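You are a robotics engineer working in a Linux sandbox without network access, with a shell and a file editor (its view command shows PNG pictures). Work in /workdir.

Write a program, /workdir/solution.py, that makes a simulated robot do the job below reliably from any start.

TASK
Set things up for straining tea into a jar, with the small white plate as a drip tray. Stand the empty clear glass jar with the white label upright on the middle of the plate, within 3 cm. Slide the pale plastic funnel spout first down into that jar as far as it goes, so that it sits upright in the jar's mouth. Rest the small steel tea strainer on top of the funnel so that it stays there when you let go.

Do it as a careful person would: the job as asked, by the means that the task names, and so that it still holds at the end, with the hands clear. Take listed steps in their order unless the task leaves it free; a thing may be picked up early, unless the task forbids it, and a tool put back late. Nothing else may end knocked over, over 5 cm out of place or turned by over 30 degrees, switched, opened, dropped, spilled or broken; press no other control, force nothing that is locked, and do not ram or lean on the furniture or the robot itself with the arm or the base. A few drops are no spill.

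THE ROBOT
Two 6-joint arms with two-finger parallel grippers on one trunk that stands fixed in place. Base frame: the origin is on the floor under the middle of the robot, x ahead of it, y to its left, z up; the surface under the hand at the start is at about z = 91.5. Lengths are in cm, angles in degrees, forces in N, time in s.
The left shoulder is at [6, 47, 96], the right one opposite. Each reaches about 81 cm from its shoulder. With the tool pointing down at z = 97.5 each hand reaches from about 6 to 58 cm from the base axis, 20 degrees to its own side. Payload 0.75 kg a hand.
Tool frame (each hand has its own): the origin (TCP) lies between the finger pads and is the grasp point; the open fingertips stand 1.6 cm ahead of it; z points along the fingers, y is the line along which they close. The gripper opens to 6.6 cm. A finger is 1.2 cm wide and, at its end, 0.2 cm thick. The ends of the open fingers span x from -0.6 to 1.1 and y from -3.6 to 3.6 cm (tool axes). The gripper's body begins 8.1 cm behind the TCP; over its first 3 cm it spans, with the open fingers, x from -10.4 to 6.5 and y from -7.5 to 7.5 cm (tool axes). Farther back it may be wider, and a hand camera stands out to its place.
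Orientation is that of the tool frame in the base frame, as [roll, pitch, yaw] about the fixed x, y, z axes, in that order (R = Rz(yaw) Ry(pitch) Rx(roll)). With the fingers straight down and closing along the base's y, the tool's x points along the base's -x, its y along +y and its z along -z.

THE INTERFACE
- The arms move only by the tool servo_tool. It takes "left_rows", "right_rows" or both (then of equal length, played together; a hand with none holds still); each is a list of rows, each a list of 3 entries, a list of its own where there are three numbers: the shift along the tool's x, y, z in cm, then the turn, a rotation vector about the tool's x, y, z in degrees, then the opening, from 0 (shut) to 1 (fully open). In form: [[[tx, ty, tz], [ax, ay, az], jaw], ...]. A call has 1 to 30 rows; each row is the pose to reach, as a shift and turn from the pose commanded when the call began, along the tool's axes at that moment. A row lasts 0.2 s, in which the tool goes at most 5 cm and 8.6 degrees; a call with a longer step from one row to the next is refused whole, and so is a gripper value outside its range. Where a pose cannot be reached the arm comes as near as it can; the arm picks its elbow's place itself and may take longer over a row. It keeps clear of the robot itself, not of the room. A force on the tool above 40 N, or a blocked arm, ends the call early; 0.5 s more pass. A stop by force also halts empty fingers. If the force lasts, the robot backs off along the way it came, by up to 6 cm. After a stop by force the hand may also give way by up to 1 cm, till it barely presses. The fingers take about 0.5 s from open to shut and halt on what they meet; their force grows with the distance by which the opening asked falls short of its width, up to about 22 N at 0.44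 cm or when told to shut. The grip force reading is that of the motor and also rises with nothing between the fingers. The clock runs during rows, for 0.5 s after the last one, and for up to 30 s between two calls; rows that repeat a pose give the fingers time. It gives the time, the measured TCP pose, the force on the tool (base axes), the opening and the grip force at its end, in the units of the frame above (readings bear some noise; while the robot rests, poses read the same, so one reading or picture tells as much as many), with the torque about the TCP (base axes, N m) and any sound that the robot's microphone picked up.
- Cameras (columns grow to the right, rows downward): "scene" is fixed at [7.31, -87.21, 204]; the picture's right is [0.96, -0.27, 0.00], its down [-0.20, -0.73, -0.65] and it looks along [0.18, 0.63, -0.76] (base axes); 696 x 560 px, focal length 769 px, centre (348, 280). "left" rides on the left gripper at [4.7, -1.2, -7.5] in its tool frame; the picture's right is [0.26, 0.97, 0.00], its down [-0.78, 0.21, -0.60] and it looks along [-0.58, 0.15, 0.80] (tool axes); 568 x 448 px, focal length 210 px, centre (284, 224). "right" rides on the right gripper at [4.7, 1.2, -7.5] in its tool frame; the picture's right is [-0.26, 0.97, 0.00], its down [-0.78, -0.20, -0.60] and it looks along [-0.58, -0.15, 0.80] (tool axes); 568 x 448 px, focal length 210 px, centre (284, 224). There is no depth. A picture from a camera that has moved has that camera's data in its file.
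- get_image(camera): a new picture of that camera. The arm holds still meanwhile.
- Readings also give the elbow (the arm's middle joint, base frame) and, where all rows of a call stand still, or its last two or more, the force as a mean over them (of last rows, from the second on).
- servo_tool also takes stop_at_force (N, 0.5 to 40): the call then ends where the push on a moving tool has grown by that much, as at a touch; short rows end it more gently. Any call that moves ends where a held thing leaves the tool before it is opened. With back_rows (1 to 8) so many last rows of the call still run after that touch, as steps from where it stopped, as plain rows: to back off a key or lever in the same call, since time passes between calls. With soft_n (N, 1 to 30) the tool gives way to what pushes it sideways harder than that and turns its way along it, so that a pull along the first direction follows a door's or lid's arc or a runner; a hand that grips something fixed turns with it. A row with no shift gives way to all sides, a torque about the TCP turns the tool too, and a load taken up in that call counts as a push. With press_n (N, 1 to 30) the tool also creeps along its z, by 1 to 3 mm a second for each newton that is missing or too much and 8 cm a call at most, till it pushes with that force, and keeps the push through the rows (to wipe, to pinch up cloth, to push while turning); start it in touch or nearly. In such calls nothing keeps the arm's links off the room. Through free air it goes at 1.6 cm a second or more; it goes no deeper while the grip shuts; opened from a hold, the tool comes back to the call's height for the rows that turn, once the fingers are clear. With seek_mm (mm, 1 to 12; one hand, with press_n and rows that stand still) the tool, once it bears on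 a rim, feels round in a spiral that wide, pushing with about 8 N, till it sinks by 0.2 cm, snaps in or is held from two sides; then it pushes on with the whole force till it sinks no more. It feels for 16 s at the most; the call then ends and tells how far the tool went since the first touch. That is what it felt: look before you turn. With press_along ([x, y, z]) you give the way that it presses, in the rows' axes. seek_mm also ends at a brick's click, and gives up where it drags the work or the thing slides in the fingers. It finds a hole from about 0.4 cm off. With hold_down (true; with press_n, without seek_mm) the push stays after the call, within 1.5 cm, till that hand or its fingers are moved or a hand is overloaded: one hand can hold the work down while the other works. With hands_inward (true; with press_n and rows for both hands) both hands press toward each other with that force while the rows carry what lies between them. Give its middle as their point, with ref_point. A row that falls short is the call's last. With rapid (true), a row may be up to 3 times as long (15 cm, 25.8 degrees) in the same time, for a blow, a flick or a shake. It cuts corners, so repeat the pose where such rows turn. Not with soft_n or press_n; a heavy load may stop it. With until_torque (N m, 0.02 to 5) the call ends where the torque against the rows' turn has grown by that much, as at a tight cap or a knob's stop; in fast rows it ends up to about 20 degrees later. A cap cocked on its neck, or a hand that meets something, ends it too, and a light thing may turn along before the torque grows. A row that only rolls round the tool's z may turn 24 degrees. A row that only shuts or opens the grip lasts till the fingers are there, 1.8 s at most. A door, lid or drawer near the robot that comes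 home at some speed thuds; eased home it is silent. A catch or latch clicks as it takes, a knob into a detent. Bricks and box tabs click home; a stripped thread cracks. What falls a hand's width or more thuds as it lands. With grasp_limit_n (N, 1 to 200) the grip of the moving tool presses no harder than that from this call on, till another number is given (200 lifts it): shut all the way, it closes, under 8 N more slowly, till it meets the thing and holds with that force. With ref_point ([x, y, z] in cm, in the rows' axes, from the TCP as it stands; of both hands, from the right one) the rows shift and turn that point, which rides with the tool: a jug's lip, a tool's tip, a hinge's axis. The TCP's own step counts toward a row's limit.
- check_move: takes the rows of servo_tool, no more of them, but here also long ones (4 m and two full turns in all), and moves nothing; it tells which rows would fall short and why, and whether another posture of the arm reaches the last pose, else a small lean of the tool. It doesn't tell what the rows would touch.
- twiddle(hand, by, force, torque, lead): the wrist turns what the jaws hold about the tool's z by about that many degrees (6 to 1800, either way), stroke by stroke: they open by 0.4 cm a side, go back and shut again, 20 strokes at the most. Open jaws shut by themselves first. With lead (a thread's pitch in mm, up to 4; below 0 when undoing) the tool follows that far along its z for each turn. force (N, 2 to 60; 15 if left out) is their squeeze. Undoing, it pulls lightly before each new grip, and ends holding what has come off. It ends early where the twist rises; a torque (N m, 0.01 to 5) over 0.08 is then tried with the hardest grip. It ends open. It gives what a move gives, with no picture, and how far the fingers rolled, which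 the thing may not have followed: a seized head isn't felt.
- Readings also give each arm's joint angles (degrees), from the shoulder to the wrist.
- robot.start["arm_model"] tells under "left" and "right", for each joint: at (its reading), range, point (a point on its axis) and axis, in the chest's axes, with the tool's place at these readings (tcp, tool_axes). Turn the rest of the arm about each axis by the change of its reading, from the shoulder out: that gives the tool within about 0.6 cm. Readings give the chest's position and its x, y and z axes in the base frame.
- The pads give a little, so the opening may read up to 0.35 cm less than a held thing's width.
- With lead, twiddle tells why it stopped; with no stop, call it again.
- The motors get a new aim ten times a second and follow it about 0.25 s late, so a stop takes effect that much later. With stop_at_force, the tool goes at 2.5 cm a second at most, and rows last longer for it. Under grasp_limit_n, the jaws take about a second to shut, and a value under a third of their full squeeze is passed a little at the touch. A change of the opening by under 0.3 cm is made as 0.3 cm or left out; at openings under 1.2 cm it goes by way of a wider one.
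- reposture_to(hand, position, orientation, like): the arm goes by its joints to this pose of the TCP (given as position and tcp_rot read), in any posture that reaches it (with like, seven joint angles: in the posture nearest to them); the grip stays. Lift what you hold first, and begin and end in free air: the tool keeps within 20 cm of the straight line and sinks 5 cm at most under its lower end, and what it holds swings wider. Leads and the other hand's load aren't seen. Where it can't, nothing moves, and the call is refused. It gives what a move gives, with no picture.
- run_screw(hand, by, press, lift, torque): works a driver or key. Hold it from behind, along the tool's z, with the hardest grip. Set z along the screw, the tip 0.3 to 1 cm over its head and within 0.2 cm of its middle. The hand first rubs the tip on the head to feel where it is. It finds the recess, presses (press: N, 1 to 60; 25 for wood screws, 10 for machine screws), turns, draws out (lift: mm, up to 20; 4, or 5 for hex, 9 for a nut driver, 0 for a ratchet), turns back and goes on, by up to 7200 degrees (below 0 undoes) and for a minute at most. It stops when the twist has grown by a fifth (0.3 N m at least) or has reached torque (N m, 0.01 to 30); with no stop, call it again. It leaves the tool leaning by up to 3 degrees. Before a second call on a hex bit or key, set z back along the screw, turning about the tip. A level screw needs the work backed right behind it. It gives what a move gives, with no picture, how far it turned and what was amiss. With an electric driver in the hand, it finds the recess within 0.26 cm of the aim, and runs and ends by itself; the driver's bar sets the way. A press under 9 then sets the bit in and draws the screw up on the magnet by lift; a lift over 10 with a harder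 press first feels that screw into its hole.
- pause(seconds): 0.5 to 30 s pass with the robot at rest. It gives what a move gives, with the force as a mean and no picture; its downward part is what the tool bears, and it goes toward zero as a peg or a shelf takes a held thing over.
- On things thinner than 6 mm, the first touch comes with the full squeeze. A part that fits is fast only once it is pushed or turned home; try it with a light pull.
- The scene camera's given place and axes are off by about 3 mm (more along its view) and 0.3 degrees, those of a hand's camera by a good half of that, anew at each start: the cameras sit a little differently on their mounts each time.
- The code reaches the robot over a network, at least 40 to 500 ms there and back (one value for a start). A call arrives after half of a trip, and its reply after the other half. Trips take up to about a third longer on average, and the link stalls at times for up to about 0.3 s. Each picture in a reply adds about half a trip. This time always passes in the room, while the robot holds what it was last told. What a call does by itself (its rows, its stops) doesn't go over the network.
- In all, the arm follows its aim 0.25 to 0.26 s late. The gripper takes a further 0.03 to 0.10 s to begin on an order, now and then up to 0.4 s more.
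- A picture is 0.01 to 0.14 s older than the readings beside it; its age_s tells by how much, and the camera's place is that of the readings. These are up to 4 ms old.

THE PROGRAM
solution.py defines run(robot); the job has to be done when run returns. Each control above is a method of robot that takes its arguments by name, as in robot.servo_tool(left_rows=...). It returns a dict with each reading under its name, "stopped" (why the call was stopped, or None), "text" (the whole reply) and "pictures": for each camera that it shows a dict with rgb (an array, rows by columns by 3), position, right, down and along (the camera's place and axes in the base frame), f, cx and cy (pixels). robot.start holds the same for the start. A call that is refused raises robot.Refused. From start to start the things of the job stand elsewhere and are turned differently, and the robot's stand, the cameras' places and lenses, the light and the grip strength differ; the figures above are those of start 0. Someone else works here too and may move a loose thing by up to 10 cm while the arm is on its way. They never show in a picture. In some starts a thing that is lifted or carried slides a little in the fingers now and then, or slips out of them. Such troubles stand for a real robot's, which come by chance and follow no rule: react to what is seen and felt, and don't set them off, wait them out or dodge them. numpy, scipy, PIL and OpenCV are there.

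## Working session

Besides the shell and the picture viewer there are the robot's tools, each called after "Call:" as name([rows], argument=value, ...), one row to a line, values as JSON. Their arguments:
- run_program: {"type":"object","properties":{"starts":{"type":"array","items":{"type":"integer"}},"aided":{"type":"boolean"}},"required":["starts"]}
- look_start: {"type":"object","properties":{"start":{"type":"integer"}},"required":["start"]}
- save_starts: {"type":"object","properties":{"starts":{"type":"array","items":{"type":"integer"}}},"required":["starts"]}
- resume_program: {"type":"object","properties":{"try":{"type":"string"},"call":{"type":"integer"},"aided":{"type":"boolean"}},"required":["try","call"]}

Start 0 reads:
time: 0.0
left_position: [25.51, 13.86, 118.97]
left_tcp_rot: [179.4, -0.3, 179.9]
left_ft_force: [0.5, 0.8, 0.0]
left_wrist_torque: [0.0, 0.02, -0.01]
left_opening: 6.6
left_grip_force: 0.0
left_joint angles: [59.5, 13.6, 0.0, 46.1, 0.0, 121.1, 59.4]
left_elbow: [12.49, 36.01, 123.79]
right_position: [30.03, -46.96, 115.85]
right_tcp_rot: [179.9, -0.4, -179.8]
right_ft_force: [0.6, 0.9, 0.8]
right_wrist_torque: [-0.05, 0.02, 0.0]
right_opening: 6.6
right_grip_force: 0.1
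right_joint angles: [0.1, -19.3, 0.0, 90.8, 0.1, 108.9, -0.2]
right_elbow: [1.7, -47.0, 126.3]
chest position: [-0.01, -0.01, 96.01]
chest axes: [[1.0, 0.0, 0.0], [0.0, 1.0, 0.0], [0.0, 0.0, 1.0]]
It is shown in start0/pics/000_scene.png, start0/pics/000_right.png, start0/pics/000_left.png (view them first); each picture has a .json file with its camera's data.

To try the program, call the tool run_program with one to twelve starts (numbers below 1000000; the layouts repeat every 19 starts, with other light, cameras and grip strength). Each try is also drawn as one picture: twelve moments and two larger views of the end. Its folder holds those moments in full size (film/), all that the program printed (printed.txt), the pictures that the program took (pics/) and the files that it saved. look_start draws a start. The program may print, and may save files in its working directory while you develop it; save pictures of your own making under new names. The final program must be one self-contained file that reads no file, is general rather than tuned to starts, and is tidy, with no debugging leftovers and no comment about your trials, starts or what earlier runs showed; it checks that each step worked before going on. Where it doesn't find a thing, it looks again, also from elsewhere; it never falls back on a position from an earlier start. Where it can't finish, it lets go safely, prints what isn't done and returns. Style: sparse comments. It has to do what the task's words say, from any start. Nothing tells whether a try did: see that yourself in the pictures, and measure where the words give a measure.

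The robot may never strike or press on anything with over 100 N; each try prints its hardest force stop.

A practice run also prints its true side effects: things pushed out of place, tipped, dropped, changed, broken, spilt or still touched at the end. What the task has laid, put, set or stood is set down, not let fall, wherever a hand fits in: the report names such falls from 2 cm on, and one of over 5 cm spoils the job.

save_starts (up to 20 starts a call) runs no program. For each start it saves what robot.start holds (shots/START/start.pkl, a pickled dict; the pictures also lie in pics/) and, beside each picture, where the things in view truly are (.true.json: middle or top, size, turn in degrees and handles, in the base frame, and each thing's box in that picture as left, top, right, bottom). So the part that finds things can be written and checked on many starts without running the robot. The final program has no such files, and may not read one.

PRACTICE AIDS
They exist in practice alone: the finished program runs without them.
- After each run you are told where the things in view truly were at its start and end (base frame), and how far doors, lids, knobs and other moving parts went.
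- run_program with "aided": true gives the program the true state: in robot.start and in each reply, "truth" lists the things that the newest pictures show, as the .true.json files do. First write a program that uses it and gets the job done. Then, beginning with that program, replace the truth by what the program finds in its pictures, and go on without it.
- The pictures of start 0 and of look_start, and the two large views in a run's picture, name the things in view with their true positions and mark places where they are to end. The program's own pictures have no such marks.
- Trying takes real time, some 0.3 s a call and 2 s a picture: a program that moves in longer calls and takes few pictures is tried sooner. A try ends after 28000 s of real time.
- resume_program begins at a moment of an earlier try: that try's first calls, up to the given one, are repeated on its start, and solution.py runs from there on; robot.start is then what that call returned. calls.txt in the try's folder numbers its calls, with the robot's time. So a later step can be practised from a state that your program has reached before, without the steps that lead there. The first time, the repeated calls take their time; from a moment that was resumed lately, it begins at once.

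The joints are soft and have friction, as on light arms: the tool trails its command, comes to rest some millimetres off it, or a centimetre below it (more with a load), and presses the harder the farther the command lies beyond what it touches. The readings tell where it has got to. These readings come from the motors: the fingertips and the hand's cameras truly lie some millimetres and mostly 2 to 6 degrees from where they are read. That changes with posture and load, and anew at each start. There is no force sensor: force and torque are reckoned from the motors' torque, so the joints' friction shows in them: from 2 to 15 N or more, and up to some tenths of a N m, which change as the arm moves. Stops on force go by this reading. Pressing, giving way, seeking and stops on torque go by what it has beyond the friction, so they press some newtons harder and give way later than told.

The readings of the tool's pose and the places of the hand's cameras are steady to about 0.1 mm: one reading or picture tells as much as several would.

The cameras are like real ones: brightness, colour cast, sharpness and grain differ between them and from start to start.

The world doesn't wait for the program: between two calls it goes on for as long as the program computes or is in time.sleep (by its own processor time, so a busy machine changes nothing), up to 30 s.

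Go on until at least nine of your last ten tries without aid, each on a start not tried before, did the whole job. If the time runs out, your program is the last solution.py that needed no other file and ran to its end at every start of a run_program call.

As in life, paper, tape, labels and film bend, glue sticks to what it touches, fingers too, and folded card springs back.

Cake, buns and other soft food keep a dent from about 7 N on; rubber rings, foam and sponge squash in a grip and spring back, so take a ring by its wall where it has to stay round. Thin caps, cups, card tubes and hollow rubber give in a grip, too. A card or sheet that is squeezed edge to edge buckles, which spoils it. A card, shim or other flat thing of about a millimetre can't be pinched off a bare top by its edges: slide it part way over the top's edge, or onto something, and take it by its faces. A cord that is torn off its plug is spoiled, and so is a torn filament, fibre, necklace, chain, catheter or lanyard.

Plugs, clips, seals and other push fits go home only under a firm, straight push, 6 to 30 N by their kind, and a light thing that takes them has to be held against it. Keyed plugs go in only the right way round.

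```bash
cd /workdir; ls -laR . | head -50; cat start0/pics/*.json; nproc; free -g; python3 -c "import cv2, scipy, numpy; print(cv2.__version__, scipy.__version__, numpy.__version__)"
```

```text
.:
total 16
drwxr-xr-x  4 agent agent 4096 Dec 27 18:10 .
drwxr-xr-x 22 root  root  4096 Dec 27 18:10 ..
drwxr-xr-x  2 agent agent 4096 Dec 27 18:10 pics
drwxr-xr-x  3 agent agent 4096 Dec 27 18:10 start0

./pics:
total 8
drwxr-xr-x 2 agent agent 4096 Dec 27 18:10 .
drwxr-xr-x 4 agent agent 4096 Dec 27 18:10 ..

./start0:
total 12
drwxr-xr-x 3 agent agent 4096 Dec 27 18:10 .
drwxr-xr-x 4 agent agent 4096 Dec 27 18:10 ..
drwxr-xr-x 2 agent agent 4096 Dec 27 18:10 pics

./start0/pics:
total 1416
drwxr-xr-x 2 agent agent   4096 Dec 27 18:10 .
drwxr-xr-x 3 agent agent   4096 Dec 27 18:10 ..
-rw-r--r-- 1 agent agent    194 Jan  1  1970 000_left.json
-rw-r--r-- 1 agent agent 435429 Jan  1  1970 000_left.png
-rw-r--r-- 1 agent agent    197 Jan  1  1970 000_right.json
-rw-r--r-- 1 agent agent 351519 Jan  1  1970 000_right.png
-rw-r--r-- 1 agent agent    194 Jan  1  1970 000_scene.json
-rw-r--r-- 1 agent agent 637988 Jan  1  1970 000_scene.png
{"position": [20.79, 12.5, 126.57], "right": [-0.2546, 0.967, 0.0121], "down": [0.7793, 0.1977, 0.5946], "along": [0.5726, 0.1608, -0.8039], "f": 209.6, "cx": 284.0, "cy": 224.0, "age_s": 0.056}{"position": [25.38, -45.7, 123.46], "right": [0.2523, 0.9676, 0.0007], "down": [0.7804, -0.2039, 0.5912], "along": [0.5722, -0.1487, -0.8065], "f": 209.6, "cx": 284.0, "cy": 224.0, "age_s": 0.039}{"position": [7.31, -87.21, 204.0], "right": [0.9631, -0.269, 0.0], "down": [-0.2036, -0.7288, -0.6537], "along": [0.1759, 0.6296, -0.7567], "f": 769.3, "cx": 348.0, "cy": 280.0, "age_s": 0.096}2
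               total        used        free      shared  buff/cache   available
Mem:               3           0           3           0           0           3
Swap:              0           0           0
4.12.0 1.16.1 2.3.5
```

View /workdir/start0/pics/000_scene.png

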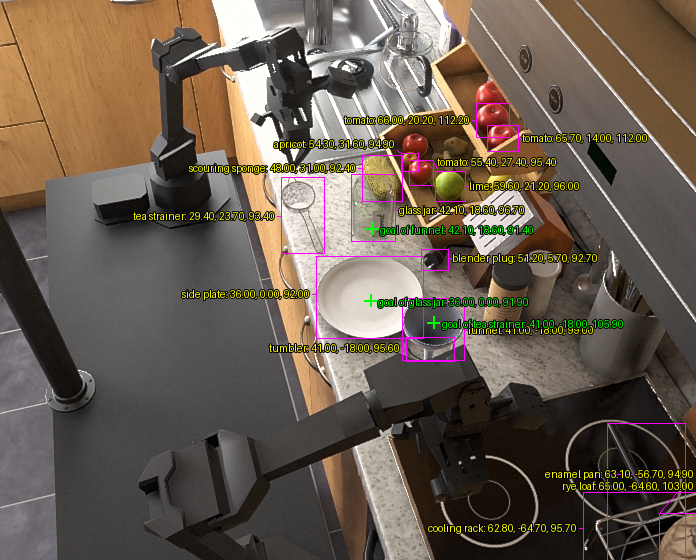

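View /workdir/start0/pics/000_right.png

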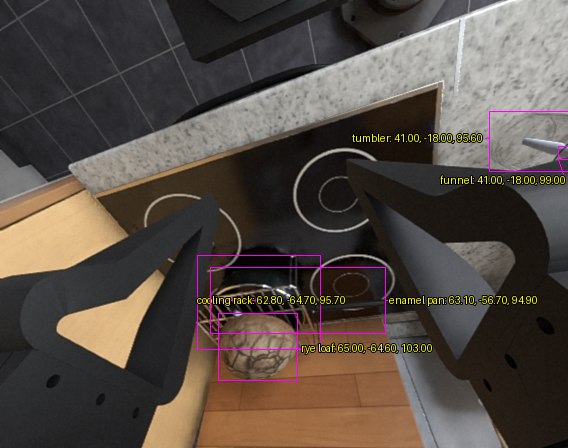

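View /workdir/start0/pics/000_left.png

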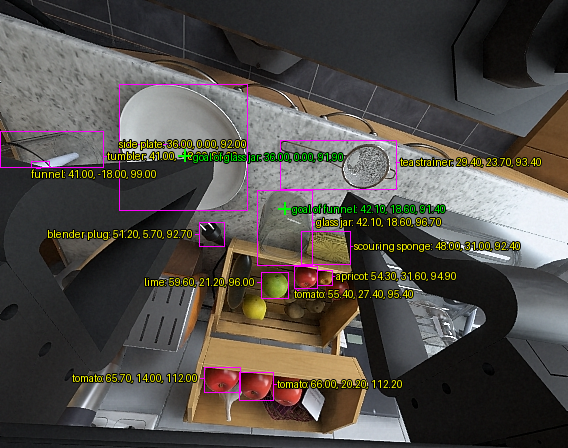

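Call:
save_starts(starts=[0,1,2,3,4,5,6,7,8,9,10,11,12,13,14,15,16,17,18])

```text
shots/0: start.pkl, pics/000_scene.true.json, pics/000_right.true.json, pics/000_left.true.json
shots/1: start.pkl, pics/000_scene.true.json, pics/000_right.true.json, pics/000_left.true.json
shots/2: start.pkl, pics/000_scene.true.json, pics/000_right.true.json, pics/000_left.true.json
shots/3: start.pkl, pics/000_scene.true.json, pics/000_right.true.json, pics/000_left.true.json
shots/4: start.pkl, pics/000_scene.true.json, pics/000_right.true.json, pics/000_left.true.json
shots/5: start.pkl, pics/000_scene.true.json, pics/000_right.true.json, pics/000_left.true.json
shots/6: start.pkl, pics/000_scene.true.json, pics/000_right.true.json, pics/000_left.true.json
shots/7: start.pkl, pics/000_scene.true.json, pics/000_right.true.json, pics/000_left.true.json
shots/8: start.pkl, pics/000_scene.true.json, pics/000_right.true.json, pics/000_left.true.json
shots/9: start.pkl, pics/000_scene.true.json, pics/000_right.true.json, pics/000_left.true.json
shots/10: start.pkl, pics/000_scene.true.json, pics/000_right.true.json, pics/000_left.true.json
shots/11: start.pkl, pics/000_scene.true.json, pics/000_right.true.json, pics/000_left.true.json
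shots/12: start.pkl, pics/000_scene.true.json, pics/000_right.true.json, pics/000_left.true.json
shots/13: start.pkl, pics/000_scene.true.json, pics/000_right.true.json, pics/000_left.true.json
shots/14: start.pkl, pics/000_scene.true.json, pics/000_right.true.json, pics/000_left.true.json
shots/15: start.pkl, pics/000_scene.true.json, pics/000_right.true.json, pics/000_left.true.json
shots/16: start.pkl, pics/000_scene.true.json, pics/000_right.true.json, pics/000_left.true.json
shots/17: start.pkl, pics/000_scene.true.json, pics/000_right.true.json, pics/000_left.true.json
shots/18: start.pkl, pics/000_scene.true.json, pics/000_right.true.json, pics/000_left.true.json
```

```bash
cd /workdir; ls -la shots/0 shots/0/pics; cat shots/0/pics/000_scene.true.json; echo; python3 -c "
import pickle
s=pickle.load(open('shots/0/start.pkl','rb'))
for k,v in s.items():
    if k=='pictures':
        for c,p in v.items(): print(c,{a:(b if a!='rgb' else b.shape) for a,b in p.items()})
    else: print(k,':',v)
"
```

```text
shots/0:
total 2652
drwxr-xr-x  3 agent agent    4096 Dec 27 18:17 .
drwxr-xr-x 21 agent agent    4096 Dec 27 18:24 ..
drwxr-xr-x  2 agent agent    4096 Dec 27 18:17 pics
-rw-r--r--  1 agent agent 2700679 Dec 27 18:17 start.pkl

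shots/0/pics:
total 1420
drwxr-xr-x 2 agent agent   4096 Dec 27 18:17 .
drwxr-xr-x 3 agent agent   4096 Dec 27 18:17 ..
-rw-r--r-- 1 agent agent    194 Jan  1  1970 000_left.json
-rw-r--r-- 1 agent agent 426139 Jan  1  1970 000_left.png
-rw-r--r-- 1 agent agent   2571 Jan  1  1970 000_left.true.json
-rw-r--r-- 1 agent agent    197 Jan  1  1970 000_right.json
-rw-r--r-- 1 agent agent 356359 Jan  1  1970 000_right.png
-rw-r--r-- 1 agent agent   2373 Jan  1  1970 000_right.true.json
-rw-r--r-- 1 agent agent    194 Jan  1  1970 000_scene.json
-rw-r--r-- 1 agent agent 629728 Jan  1  1970 000_scene.png
-rw-r--r-- 1 agent agent   2663 Jan  1  1970 000_scene.true.json
{"time_s": 0.0, "things": [{"name": "glass jar", "centre": [42.1, 18.6, 96.7], "size": [8.4, 8.4, 11.4], "yaw": -9.0, "tilt": 0, "foot_top_z": [91.0, 102.4], "box": [351, 174, 395, 241]}, {"name": "side plate", "centre": [36.0, 0.0, 92.0], "size": [20.0, 19.7, 2.0], "yaw": -90.0, "tilt": 0, "foot_top_z": [91.0, 93.0], "box": [316, 256, 423, 338]}, {"name": "funnel", "centre": [41.0, -18.0, 99.0], "size": [9.6, 9.1, 13.6], "yaw": -90.0, "tilt": 0, "foot_top_z": [92.2, 105.8], "box": [402, 298, 464, 360]}, {"name": "glass jar", "top": [42.1, 18.6, 91.4], "size": [5.8, 5.8], "yaw": -9.0}, {"name": "tea strainer", "centre": [29.4, 23.7, 93.4], "size": [18.4, 6.5, 4.7], "yaw": 95.0, "tilt": 0, "foot_top_z": [91.0, 95.7], "handles": [[29.8, 19.7, 92.4]], "box": [281, 177, 324, 253]}, {"name": "blender plug", "centre": [51.2, 5.7, 92.7], "size": [3.6, 3.6, 7.1], "yaw": -58.0, "tilt": 102, "foot_top_z": [90.0, 95.4], "box": [421, 249, 448, 270]}, {"name": "tumbler", "centre": [41.0, -18.0, 95.6], "size": [8.0, 7.8, 9.2], "yaw": -90.0, "tilt": 0, "foot_top_z": [91.0, 100.2], "box": [406, 337, 454, 361]}, {"name": "scouring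 sponge", "centre": [48.0, 31.0, 92.4], "corners": [[50.5, 25.3, 92.0], [50.1, 37.0, 92.4], [45.9, 37.0, 92.4], [45.6, 25.3, 92.9]], "top_z": 93.9, "box": [362, 155, 402, 201]}, {"name": "tomato", "centre": [55.4, 27.4, 95.4], "size": [5.2, 5.0, 4.5], "yaw": 110.0, "tilt": 8, "foot_top_z": [92.6, 98.1], "box": [409, 160, 433, 185]}, {"name": "cooling rack", "centre": [62.8, -64.7, 95.7], "size": [23.0, 20.4, 8.5], "yaw": -90.0, "tilt": 0, "foot_top_z": [91.5, 100.0], "box": [583, 492, 696, 560]}, {"name": "tomato", "centre": [65.7, 14.0, 112.0], "size": [6.2, 6.0, 5.4], "yaw": 61.0, "tilt": 16, "foot_top_z": [108.3, 115.6], "box": [487, 125, 518, 151]}, {"name": "rye loaf", "centre": [65.0, -64.6, 103.0], "corners": [[72.2, -67.1, 101.4], [67.8, -57.1, 101.8], [57.7, -61.9, 102.6], [63.3, -72.1, 101.9]], "top_z": 107.6, "box": [659, 513, 696, 560]}, {"name": "tomato", "centre": [66.0, 20.2, 112.2], "size": [6.2, 6.0, 5.4], "yaw": 9.0, "tilt": 11, "foot_top_z": [108.8, 115.7], "box": [476, 103, 509, 137]}, {"name": "apricot", "centre": [54.3, 31.6, 94.9], "size": [3.6, 3.6, 3.6], "yaw": -90.0, "tilt": 7, "foot_top_z": [92.8, 97.0], "box": [401, 153, 418, 171]}, {"name": "lime", "centre": [59.6, 21.2, 96.0], "size": [6.0, 6.0, 6.1], "yaw": -89.0, "tilt": 88, "foot_top_z": [92.1, 99.9], "box": [435, 171, 465, 201]}, {"name": "enamel pan", "centre": [63.1, -56.7, 94.9], "size": [35.5, 19.4, 6.9], "yaw": 88.0, "tilt": 0, "foot_top_z": [91.5, 98.4], "handles": [[63.5, -44.5, 97.5]], "box": [607, 423, 685, 560]}]}
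stopped : None
text : time: 0.0
left_position: [25.51, 13.86, 118.97]
left_tcp_rot: [179.4, -0.3, 179.9]
left_ft_force: [0.5, 0.8, 0.0]
left_wrist_torque: [0.0, 0.02, -0.01]
left_opening: 6.6
left_grip_force: 0.0
left_joint angles: [59.5, 13.6, 0.0, 46.1, 0.0, 121.1, 59.4]
left_elbow: [12.49, 36.01, 123.79]
right_position: [30.03, -46.96, 115.85]
right_tcp_rot: [179.9, -0.4, -179.8]
right_ft_force: [0.6, 0.9, 0.8]
right_wrist_torque: [-0.05, 0.02, 0.0]
right_opening: 6.6
right_grip_force: 0.1
right_joint angles: [0.1, -19.3, 0.0, 90.8, 0.1, 108.9, -0.2]
right_elbow: [1.7, -47.0, 126.3]
chest position: [-0.01, -0.01, 96.01]
chest axes: [[1.0, 0.0, 0.0], [0.0, 1.0, 0.0], [0.0, 0.0, 1.0]]
time : 0.0
left_position : [25.51, 13.86, 118.97]
left_tcp_rot : [179.4, -0.3, 179.9]
left_ft_force : [0.5, 0.8, 0.0]
left_wrist_torque : [0.0, 0.02, -0.01]
left_opening : 6.6
left_grip_force : 0.0
left_joint angles : [59.5, 13.6, 0.0, 46.1, 0.0, 121.1, 59.4]
left_elbow : [12.49, 36.01, 123.79]
right_position : [30.03, -46.96, 115.85]
right_tcp_rot : [179.9, -0.4, -179.8]
right_ft_force : [0.6, 0.9, 0.8]
right_wrist_torque : [-0.05, 0.02, 0.0]
right_opening : 6.6
right_grip_force : 0.1
right_joint angles : [0.1, -19.3, 0.0, 90.8, 0.1, 108.9, -0.2]
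right_elbow : [1.7, -47.0, 126.3]
chest position : [-0.01, -0.01, 96.01]
chest axes : [[1.0, 0.0, 0.0], [0.0, 1.0, 0.0], [0.0, 0.0, 1.0]]
scene {'position': array([  7.31, -87.21, 204.  ]), 'right': array([ 0.9631, -0.269 ,  0.    ]), 'down': array([-0.2036, -0.7288, -0.6537]), 'along': array([ 0.1759,  0.6296, -0.7567]), 'f': 769.3, 'cx': 348.0, 'cy': 280.0, 'age_s': 0.096, 'rgb': (560, 696, 3)}
right {'position': array([ 25.38, -45.7 , 123.46]), 'right': array([2.523e-01, 9.676e-01, 7.000e-04]), 'down': array([ 0.7804, -0.2039,  0.5912]), 'along': array([ 0.5722, -0.1487, -0.8065]), 'f': 209.6, 'cx': 284.0, 'cy': 224.0, 'age_s': 0.039, 'rgb': (448, 568, 3)}
left {'position': array([ 20.79,  12.5 , 126.57]), 'right': array([-0.2546,  0.967 ,  0.0121]), 'down': array([0.7793, 0.1977, 0.5946]), 'along': array([ 0.5726,  0.1608, -0.8039]), 'f': 209.6, 'cx': 284.0, 'cy': 224.0, 'age_s': 0.056, 'rgb': (448, 568, 3)}
arm_model : {'left': {'at': [59.5, 13.56, 0.0, 46.06, 0.01, 121.07, 59.39], 'range': [[-175.0, 175.0], [-104.0, 70.0], [0.0, 0.0], [2.0, 178.0], [-175.0, 175.0], [-105.0, 126.0], [-175.0, 175.0]], 'point': [[6.0, 47.0, -4.8], [6.0, 47.0, 0.0], [6.0, 47.0, 0.0], [12.51, 35.95, 27.77], [21.27, 21.08, 37.88], [25.65, 13.65, 42.94], [25.58, 13.76, 32.47]], 'axis': [[0.0, 0.0, -1.0], [0.8616, 0.5076, 0.0], [0.0, 0.0, 0.0], [0.8616, 0.5076, 0.0], [-0.4379, 0.7433, -0.5057], [0.8617, 0.5075, -0.0002], [0.0063, -0.0102, 0.9999]], 'slides': [False, False, False, False, False, False, False], 'tcp': [25.53, 13.86, 22.97], 'tool_axes': [[-1.0, 0.0011, 0.0055], [0.0012, 0.9999, 0.0102], [-0.0055, 0.0102, -0.9999]]}, 'right': {'at': [0.05, -19.27, 0.0, 90.76, 0.1, 108.94, -0.2], 'range': [[-175.0, 175.0], [-104.0, 70.0], [0.0, 0.0], [2.0, 178.0], [-175.0, 175.0], [-105.0, 126.0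], [-175.0, 175.0]], 'point': [[6.0, -47.0, -4.81], [6.0, -47.0, 0.0], [6.0, -47.0, 0.0], [1.72, -47.0, 30.28], [20.68, -46.99, 36.63], [30.17, -46.98, 39.81], [30.09, -46.96, 29.34]], 'axis': [[0.0, 0.0, 1.0], [-0.0009, 1.0, 0.0], [0.0, 0.0, 0.0], [-0.0009, 1.0, 0.0], [0.9482, 0.0009, 0.3175], [-0.0015, 1.0, 0.0017], [-0.0074, 0.0017, -1.0]], 'slides': [False, False, False, False, False, False, False], 'tcp': [30.03, -46.94, 19.84], 'tool_axes': [[-1.0, -0.0042, 0.0066], [-0.0042, 1.0, 0.0017], [-0.0066, 0.0017, -1.0]]}}
```

```bash
cd /workdir; cat > summ.py <<'E'
import pickle, json, numpy as np
for i in range(19):
    s=pickle.load(open(f'shots/{i}/start.pkl','rb'))
    print('---',i,'L',s['left_position'],s['left_tcp_rot'],'R',s['right_position'],s['right_tcp_rot'],'chest',s['chest position'],'cam',s['pictures']['scene']['position'],s['pictures']['scene']['along'],s['pictures']['scene']['f'], s['pictures']['left']['f'])
    seen={}
    for c in ['scene','left','right']:
        for t in json.load(open(f'shots/{i}/pics/000_{c}.true.json'))['things']:
            if t['name'] in('glass jar','side plate','funnel','tea strainer','tumbler') and 'centre' in t:
                seen.setdefault(t['name'],[t,[]])[1].append(c)
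    for n,(t,c) in sorted(seen.items()):
        print('   ',n,t['centre'],t.get('size'),t.get('yaw'),t.get('tilt'),t.get('foot_top_z'),t.get('handles',''),c)
E
python3 summ.py
python3 -c "
from PIL import Image
for k,rng in enumerate([range(0,6),range(6,12),range(12,18)]):
    W=Image.new('RGB',(696*3,560*2))
    for j,i in enumerate(rng):
        W.paste(Image.open(f'shots/{i}/pics/000_scene.png'),(696*(j%3),560*(j//3)))
    W.save(f'pics/m{k}.png')
"
```

```text
--- 0 L [25.51, 13.86, 118.97] [179.4, -0.3, 179.9] R [30.03, -46.96, 115.85] [179.9, -0.4, -179.8] chest [-0.01, -0.01, 96.01] cam [  7.31 -87.21 204.  ] [ 0.1759  0.6296 -0.7567] 769.3 209.6
    funnel [41.0, -18.0, 99.0] [9.6, 9.1, 13.6] -90.0 0 [92.2, 105.8]  ['scene', 'left', 'right']
    glass jar [42.1, 18.6, 96.7] [8.4, 8.4, 11.4] -9.0 0 [91.0, 102.4]  ['scene', 'left', 'right']
    side plate [36.0, 0.0, 92.0] [20.0, 19.7, 2.0] -90.0 0 [91.0, 93.0]  ['scene', 'left', 'right']
    tea strainer [29.4, 23.7, 93.4] [18.4, 6.5, 4.7] 95.0 0 [91.0, 95.7] [[29.8, 19.7, 92.4]] ['scene', 'left', 'right']
    tumbler [41.0, -18.0, 95.6] [8.0, 7.8, 9.2] -90.0 0 [91.0, 100.2]  ['scene', 'left', 'right']
--- 1 L [30.36, 18.24, 118.99] [179.6, -0.5, -180.0] R [30.04, -46.99, 115.85] [179.9, -0.3, 179.9] chest [0.0, -0.01, 95.99] cam [ 24.12 -68.79 176.37] [ 0.1166  0.7429 -0.6592] 769.3 209.6
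    funnel [46.0, -13.0, 99.0] [9.6, 9.1, 13.6] -90.0 0 [92.2, 105.8]  ['scene', 'left', 'right']
    glass jar [47.8, 22.6, 96.7] [8.4, 8.4, 11.4] 62.0 0 [91.0, 102.4]  ['scene', 'left', 'right']
    side plate [41.0, 5.0, 92.0] [20.0, 19.7, 2.0] -90.0 0 [91.0, 93.0]  ['scene', 'left', 'right']
    tea strainer [35.0, 31.3, 93.4] [18.4, 6.5, 4.7] -83.0 0 [91.0, 95.7] [[34.5, 35.3, 92.4]] ['scene', 'left', 'right']
--- 2 L [29.92, 19.07, 118.99] [179.5, -0.4, -180.0] R [30.02, -46.98, 115.91] [179.9, -0.3, -179.9] chest [0.0, 0.01, 95.99] cam [ 29.85  95.91 186.44] [-0.0017 -0.7553 -0.6554] 769.3 209.6
    funnel [41.0, -18.0, 99.0] [9.6, 9.1, 13.6] -90.0 0 [92.2, 105.8]  ['scene', 'left', 'right']
    glass jar [43.1, 17.3, 96.7] [8.4, 8.4, 11.4] 12.0 0 [91.0, 102.4]  ['scene', 'left', 'right']
    side plate [36.0, 0.0, 92.0] [20.0, 19.7, 2.0] -90.0 0 [91.0, 93.0]  ['scene', 'left', 'right']
    tea strainer [29.7, 27.5, 93.4] [18.4, 6.5, 4.7] -92.0 0 [91.0, 95.7] [[29.8, 31.5, 92.4]] ['scene', 'left', 'right']
    tumbler [41.0, -18.0, 95.6] [8.0, 7.8, 9.2] -90.0 0 [91.0, 100.2]  ['scene', 'left', 'right']
--- 3 L [30.29, 18.54, 118.96] [179.5, -0.4, -180.0] R [30.06, -47.02, 115.83] [180.0, -0.4, 179.8] chest [0.0, -0.0, 96.0] cam [ -3.65 -68.19 164.15] [ 0.4541  0.6619 -0.5963] 758.0 209.6
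    funnel [46.0, -13.0, 99.0] [9.6, 9.1, 13.6] -90.0 0 [92.2, 105.8]  ['scene', 'left', 'right']
    glass jar [47.9, 24.2, 96.7] [8.4, 8.4, 11.4] -84.0 0 [91.0, 102.4]  ['scene', 'left', 'right']
    side plate [41.0, 5.0, 92.0] [20.0, 19.7, 2.0] -90.0 0 [91.0, 93.0]  ['scene', 'left', 'right']
    tea strainer [36.8, 26.1, 93.4] [18.4, 6.5, 4.7] 92.0 0 [91.0, 95.7] [[36.9, 22.1, 92.4]] ['scene', 'left', 'right']
--- 4 L [29.45, 19.72, 118.99] [179.5, -0.4, -180.0] R [30.08, -46.98, 115.8] [179.9, -0.4, -179.9] chest [-0.01, -0.01, 96.0] cam [  1.33 -63.82 175.78] [ 0.3228  0.6106 -0.7231] 668.6 209.6
    funnel [41.0, -13.0, 99.0] [9.6, 9.1, 13.6] -90.0 0 [92.2, 105.8]  ['scene', 'left', 'right']
    glass jar [41.7, 23.8, 96.7] [8.4, 8.4, 11.4] 91.0 0 [91.0, 102.4]  ['scene', 'left', 'right']
    side plate [32.9, 4.9, 92.0] [20.0, 19.7, 2.0] -178.0 0 [91.0, 93.0]  ['scene', 'left', 'right']
    tea strainer [29.5, 26.4, 93.4] [18.4, 6.5, 4.7] 72.0 0 [91.0, 95.7] [[28.2, 22.6, 92.4]] ['scene', 'left', 'right']
--- 5 L [28.02, 21.75, 119.01] [179.5, -0.3, 179.9] R [30.04, -47.05, 115.82] [-179.9, -0.4, 179.7] chest [0.02, -0.01, 95.99] cam [ -0.61 -67.2  168.87] [ 0.395   0.6512 -0.648 ] 707.2 209.6
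    funnel [46.0, -13.0, 99.0] [9.6, 9.1, 13.6] -90.0 0 [92.2, 105.8]  ['scene', 'left', 'right']
    glass jar [47.8, 24.0, 96.7] [8.4, 8.4, 11.4] 102.0 0 [91.0, 102.4]  ['scene', 'left', 'right']
    side plate [38.9, 4.6, 92.0] [20.0, 19.7, 2.0] 6.0 0 [91.0, 93.0]  ['scene', 'left', 'right']
    tea strainer [36.1, 31.7, 93.4] [18.4, 6.5, 4.7] -103.0 0 [91.0, 95.7] [[37.0, 35.6, 92.4]] ['scene', 'left', 'right']
--- 6 L [30.08, 46.96, 118.99] [179.9, -0.4, -179.9] R [25.44, -14.05, 119.02] [-179.4, -0.2, -179.9] chest [0.0, -0.0, 95.99] cam [ 36.56 -70.11 156.36] [-0.0313  0.8102 -0.5853] 681.5 209.6
    funnel [46.0, -28.0, 99.0] [9.6, 9.1, 13.6] -90.0 0 [92.2, 105.8]  ['scene', 'left', 'right']
    glass jar [45.3, 7.4, 96.7] [8.4, 8.4, 11.4] 174.0 0 [91.0, 102.4]  ['scene', 'left', 'right']
    side plate [41.0, -10.0, 92.0] [20.0, 19.7, 2.0] -90.0 0 [91.0, 93.0]  ['scene', 'left', 'right']
    tea strainer [33.5, 17.6, 93.4] [18.4, 6.5, 4.7] -93.0 0 [91.0, 95.7] [[33.7, 21.6, 92.4]] ['scene', 'left', 'right']
    tumbler [46.0, -28.0, 95.6] [8.0, 7.8, 9.2] -90.0 0 [91.0, 100.2]  ['scene', 'left', 'right']
--- 7 L [29.18, 20.17, 119.03] [179.6, -0.3, -180.0] R [30.07, -47.0, 115.82] [-179.9, -0.3, 179.9] chest [-0.01, -0.01, 95.99] cam [  5.9  -67.99 169.9 ] [ 0.3062  0.6669 -0.6794] 660.1 209.6
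    funnel [46.0, -13.0, 99.0] [9.6, 9.1, 13.6] -90.0 0 [92.2, 105.8]  ['scene', 'left', 'right']
    glass jar [46.8, 22.7, 96.7] [8.4, 8.4, 11.4] 43.0 0 [91.0, 102.4]  ['scene', 'left', 'right']
    side plate [41.0, 5.0, 92.0] [20.0, 19.7, 2.0] -90.0 0 [91.0, 93.0]  ['scene', 'left', 'right']
    tea strainer [36.0, 27.0, 93.4] [18.4, 6.5, 4.7] -90.0 0 [91.0, 95.7] [[36.0, 31.0, 92.4]] ['scene', 'left', 'right']
--- 8 L [26.57, 11.77, 118.94] [179.5, -0.3, -179.9] R [30.04, -47.04, 115.85] [-179.9, -0.3, -179.8] chest [0.01, 0.0, 96.0] cam [  2.43 -63.86 175.35] [ 0.3086  0.6078 -0.7317] 686.0 209.6
    funnel [41.0, -18.0, 99.0] [9.6, 9.1, 13.6] -90.0 0 [92.2, 105.8]  ['scene', 'left', 'right']
    glass jar [41.9, 18.2, 96.7] [8.4, 8.4, 11.4] 145.0 0 [91.0, 102.4]  ['scene', 'left', 'right']
    side plate [33.7, -0.6, 92.0] [20.0, 19.7, 2.0] -173.0 0 [91.0, 93.0]  ['scene', 'left', 'right']
    tea strainer [28.9, 25.6, 93.4] [18.4, 6.5, 4.7] -84.0 0 [91.0, 95.7] [[28.5, 29.6, 92.4]] ['scene', 'left', 'right']
    tumbler [41.0, -18.0, 95.6] [8.0, 7.8, 9.2] -90.0 0 [91.0, 100.2]  ['scene', 'left', 'right']
--- 9 L [25.89, 13.09, 118.97] [179.4, -0.3, 180.0] R [30.05, -47.02, 115.83] [-179.9, -0.4, 179.8] chest [0.0, -0.01, 96.0] cam [ 25.67  52.53 179.35] [ 0.0931 -0.5654 -0.8195] 532.7 209.6
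    funnel [46.0, -18.0, 99.0] [9.6, 9.1, 13.6] -90.0 0 [92.2, 105.8]  ['scene', 'left', 'right']
    glass jar [47.2, 17.6, 96.7] [8.4, 8.4, 11.4] 179.0 0 [91.0, 102.4]  ['scene', 'left', 'right']
    side plate [41.0, 0.0, 92.0] [20.0, 19.7, 2.0] -90.0 0 [91.0, 93.0]  ['scene', 'left', 'right']
    tea strainer [35.2, 25.5, 93.4] [18.4, 6.5, 4.7] -96.0 0 [91.0, 95.7] [[35.6, 29.5, 92.4]] ['scene', 'left', 'right']
    tumbler [46.0, -18.0, 95.6] [8.0, 7.8, 9.2] -90.0 0 [91.0, 100.2]  ['scene', 'left', 'right']
--- 10 L [30.08, 46.99, 118.58] [179.9, -0.3, -179.9] R [25.48, -13.79, 118.96] [-179.5, -0.2, -179.9] chest [0.01, 0.0, 96.01] cam [ 20.09 -66.4  159.55] [ 0.2652  0.7335 -0.6258] 769.3 209.6
    funnel [46.0, -28.0, 99.0] [9.6, 9.1, 13.6] -90.0 0 [92.2, 105.8]  ['scene', 'left', 'right']
    glass jar [48.2, 8.0, 96.7] [8.4, 8.4, 11.4] -99.0 0 [91.0, 102.4]  ['scene', 'left', 'right']
    side plate [41.0, -10.0, 92.0] [20.0, 19.7, 2.0] -90.0 0 [91.0, 93.0]  ['scene', 'left', 'right']
    tea strainer [33.3, 15.5, 93.4] [18.4, 6.5, 4.7] -83.0 0 [91.0, 95.7] [[32.8, 19.5, 92.4]] ['scene', 'left', 'right']
    tumbler [46.0, -28.0, 95.6] [8.0, 7.8, 9.2] -90.0 0 [91.0, 100.2]  ['scene', 'left', 'right']
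--- 11 L [28.62, 20.89, 119.04] [179.6, -0.3, -180.0] R [30.07, -47.06, 115.8] [180.0, -0.4, 179.9] chest [0.0, -0.0, 96.01] cam [ 26.52  57.49 180.76] [ 0.0679 -0.5671 -0.8209] 521.9 209.6
    funnel [46.0, -8.0, 99.0] [9.6, 9.1, 13.6] -90.0 0 [92.2, 105.8]  ['scene', 'left', 'right']
    glass jar [42.7, 31.5, 96.7] [8.4, 8.4, 11.4] 3.0 0 [91.0, 102.4]  ['scene', 'left', 'right']
    side plate [39.5, 9.2, 92.0] [20.0, 19.7, 2.0] -177.0 0 [91.0, 93.0]  ['scene', 'left', 'right']
    tea strainer [33.8, 31.0, 93.4] [18.4, 6.5, 4.7] -89.0 0 [91.0, 95.7] [[33.8, 35.0, 92.4]] ['scene', 'left', 'right']
    tumbler [46.0, -8.0, 95.6] [8.0, 7.8, 9.2] -90.0 0 [91.0, 100.2]  ['scene', 'left', 'right']
--- 12 L [29.74, 19.27, 118.99] [179.6, -0.4, -180.0] R [30.05, -46.96, 115.84] [179.9, -0.3, 179.8] chest [0.0, -0.01, 96.01] cam [ 20.78 133.72 191.77] [ 0.0501 -0.8465 -0.53  ] 769.3 209.6
    funnel [41.0, -18.0, 99.0] [9.6, 9.1, 13.6] -90.0 0 [92.2, 105.8]  ['scene', 'left', 'right']
    glass jar [40.4, 19.7, 96.7] [8.4, 8.4, 11.4] 175.0 0 [91.0, 102.4]  ['scene', 'left', 'right']
    side plate [36.0, 0.0, 92.0] [20.0, 19.7, 2.0] -90.0 0 [91.0, 93.0]  ['scene', 'left', 'right']
    tea strainer [31.0, 22.0, 93.4] [18.4, 6.5, 4.7] -90.0 0 [91.0, 95.7] [[31.0, 26.0, 92.4]] ['scene', 'left', 'right']
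    tumbler [41.0, -18.0, 95.6] [8.0, 7.8, 9.2] -90.0 0 [91.0, 100.2]  ['scene', 'left', 'right']
--- 13 L [25.71, 13.48, 118.92] [179.4, -0.4, 179.9] R [30.03, -47.04, 115.87] [-179.9, -0.4, 180.0] chest [0.01, 0.01, 96.01] cam [ 23.92 -58.77 184.09] [ 0.1259  0.6346 -0.7625] 769.3 209.6
    funnel [46.0, -18.0, 99.0] [9.6, 9.1, 13.6] -90.0 0 [92.2, 105.8]  ['scene', 'left', 'right']
    glass jar [47.1, 19.5, 96.7] [8.4, 8.4, 11.4] -91.0 0 [91.0, 102.4]  ['scene', 'left', 'right']
    side plate [41.0, 0.0, 92.0] [20.0, 19.7, 2.0] -90.0 0 [91.0, 93.0]  ['scene', 'left', 'right']
    tea strainer [36.0, 26.9, 93.4] [18.4, 6.5, 4.7] 76.0 0 [91.0, 95.7] [[35.0, 23.0, 92.4]] ['scene', 'left', 'right']
    tumbler [46.0, -18.0, 95.6] [8.0, 7.8, 9.2] -90.0 0 [91.0, 100.2]  ['scene', 'left', 'right']
--- 14 L [30.06, 47.06, 118.52] [179.9, -0.3, -180.0] R [26.29, -12.27, 118.98] [-179.5, -0.3, -179.9] chest [-0.01, -0.01, 95.99] cam [ -3.01  67.77 168.42] [ 0.3998 -0.6882 -0.6055] 686.5 209.6
    funnel [41.0, -23.0, 99.0] [9.6, 9.1, 13.6] -90.0 0 [92.2, 105.8]  ['scene', 'left', 'right']
    glass jar [42.2, 13.0, 96.7] [8.4, 8.4, 11.4] 22.0 0 [91.0, 102.4]  ['scene', 'left', 'right']
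    side plate [34.3, -5.8, 92.0] [20.0, 19.7, 2.0] 2.0 0 [91.0, 93.0]  ['scene', 'left', 'right']
    tea strainer [31.0, 17.0, 93.4] [18.4, 6.5, 4.7] -90.0 0 [91.0, 95.7] [[31.0, 21.0, 92.4]] ['scene', 'left', 'right']
    tumbler [41.0, -23.0, 95.6] [8.0, 7.8, 9.2] -90.0 0 [91.0, 100.2]  ['scene', 'left', 'right']
--- 15 L [30.3, 18.37, 119.01] [179.7, -0.4, 179.9] R [30.03, -46.99, 115.85] [-179.9, -0.3, -179.8] chest [-0.01, 0.01, 95.99] cam [ 30.49 -77.64 165.48] [ 0.0433  0.8143 -0.5789] 769.3 209.6
    funnel [46.0, -18.0, 99.0] [9.6, 9.1, 13.6] -90.0 0 [92.2, 105.8]  ['scene', 'left', 'right']
    glass jar [47.7, 18.3, 96.7] [8.4, 8.4, 11.4] 19.0 0 [91.0, 102.4]  ['scene', 'left', 'right']
    side plate [41.0, 0.0, 92.0] [20.0, 19.7, 2.0] -90.0 0 [91.0, 93.0]  ['scene', 'left', 'right']
    tea strainer [34.4, 23.5, 93.4] [18.4, 6.5, 4.7] 90.0 0 [91.0, 95.7] [[34.4, 19.5, 92.4]] ['scene', 'left', 'right']
    tumbler [46.0, -18.0, 95.6] [8.0, 7.8, 9.2] -90.0 0 [91.0, 100.2]  ['scene', 'left', 'right']
--- 16 L [27.45, 22.36, 119.06] [179.7, -0.4, 179.9] R [30.09, -46.98, 115.83] [-179.9, -0.3, 179.9] chest [-0.0, -0.01, 96.0] cam [ 10.28 -92.09 200.78] [ 0.147   0.6723 -0.7255] 769.3 209.6
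    funnel [41.0, -13.0, 99.0] [9.6, 9.1, 13.6] -90.0 0 [92.2, 105.8]  ['scene', 'left', 'right']
    glass jar [41.4, 21.4, 96.7] [8.4, 8.4, 11.4] 15.0 0 [91.0, 102.4]  ['scene', 'left', 'right']
    side plate [36.0, 5.0, 92.0] [20.0, 19.7, 2.0] -90.0 0 [91.0, 93.0]  ['scene', 'left', 'right']
    tea strainer [29.2, 28.3, 93.4] [18.4, 6.5, 4.7] 100.0 0 [91.0, 95.7] [[29.9, 24.3, 92.4]] ['scene', 'left', 'right']
--- 17 L [30.03, 47.01, 115.83] [-179.9, -0.4, 179.9] R [30.02, -46.98, 115.86] [179.9, -0.3, -179.8] chest [-0.01, -0.01, 96.01] cam [  1.5  -79.2  205.78] [ 0.2979  0.5576 -0.7748] 769.3 209.6
    funnel [51.0, -18.0, 99.0] [9.6, 9.1, 13.6] -90.0 0 [92.2, 105.8]  ['scene', 'left', 'right']
    glass jar [52.0, 17.1, 96.7] [8.4, 8.4, 11.4] -96.0 0 [91.0, 102.4]  ['scene', 'left', 'right']
    side plate [46.0, 0.0, 92.0] [20.0, 19.7, 2.0] -90.0 0 [91.0, 93.0]  ['scene', 'left', 'right']
    tea strainer [40.3, 27.4, 93.4] [18.4, 6.5, 4.7] -99.0 0 [91.0, 95.7] [[40.9, 31.4, 92.4]] ['scene', 'left', 'right']
    tumbler [51.0, -18.0, 95.6] [8.0, 7.8, 9.2] -90.0 0 [91.0, 100.2]  ['scene', 'left', 'right']
--- 18 L [26.36, 12.09, 119.0] [179.6, -0.3, -180.0] R [25.46, -13.9, 118.96] [-179.4, -0.3, -180.0] chest [0.0, -0.0, 96.0] cam [ 30.66  64.42 204.41] [ 0.0581 -0.578  -0.814 ] 769.3 209.6
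    funnel [51.0, -23.0, 99.0] [9.6, 9.1, 13.6] -90.0 0 [92.2, 105.8]  ['scene', 'left', 'right']
    glass jar [50.3, 11.1, 96.7] [8.4, 8.4, 11.4] 84.0 0 [91.0, 102.4]  ['scene', 'left', 'right']
    side plate [46.0, -5.0, 92.0] [20.0, 19.7, 2.0] -90.0 0 [91.0, 93.0]  ['scene', 'left', 'right']
    tea strainer [41.0, 17.0, 93.4] [18.4, 6.5, 4.7] -90.0 0 [91.0, 95.7] [[41.0, 21.0, 92.4]] ['scene', 'left', 'right']
    tumbler [51.0, -23.0, 95.6] [8.0, 7.8, 9.2] -90.0 0 [91.0, 100.2]  ['scene', 'left', 'right']
```

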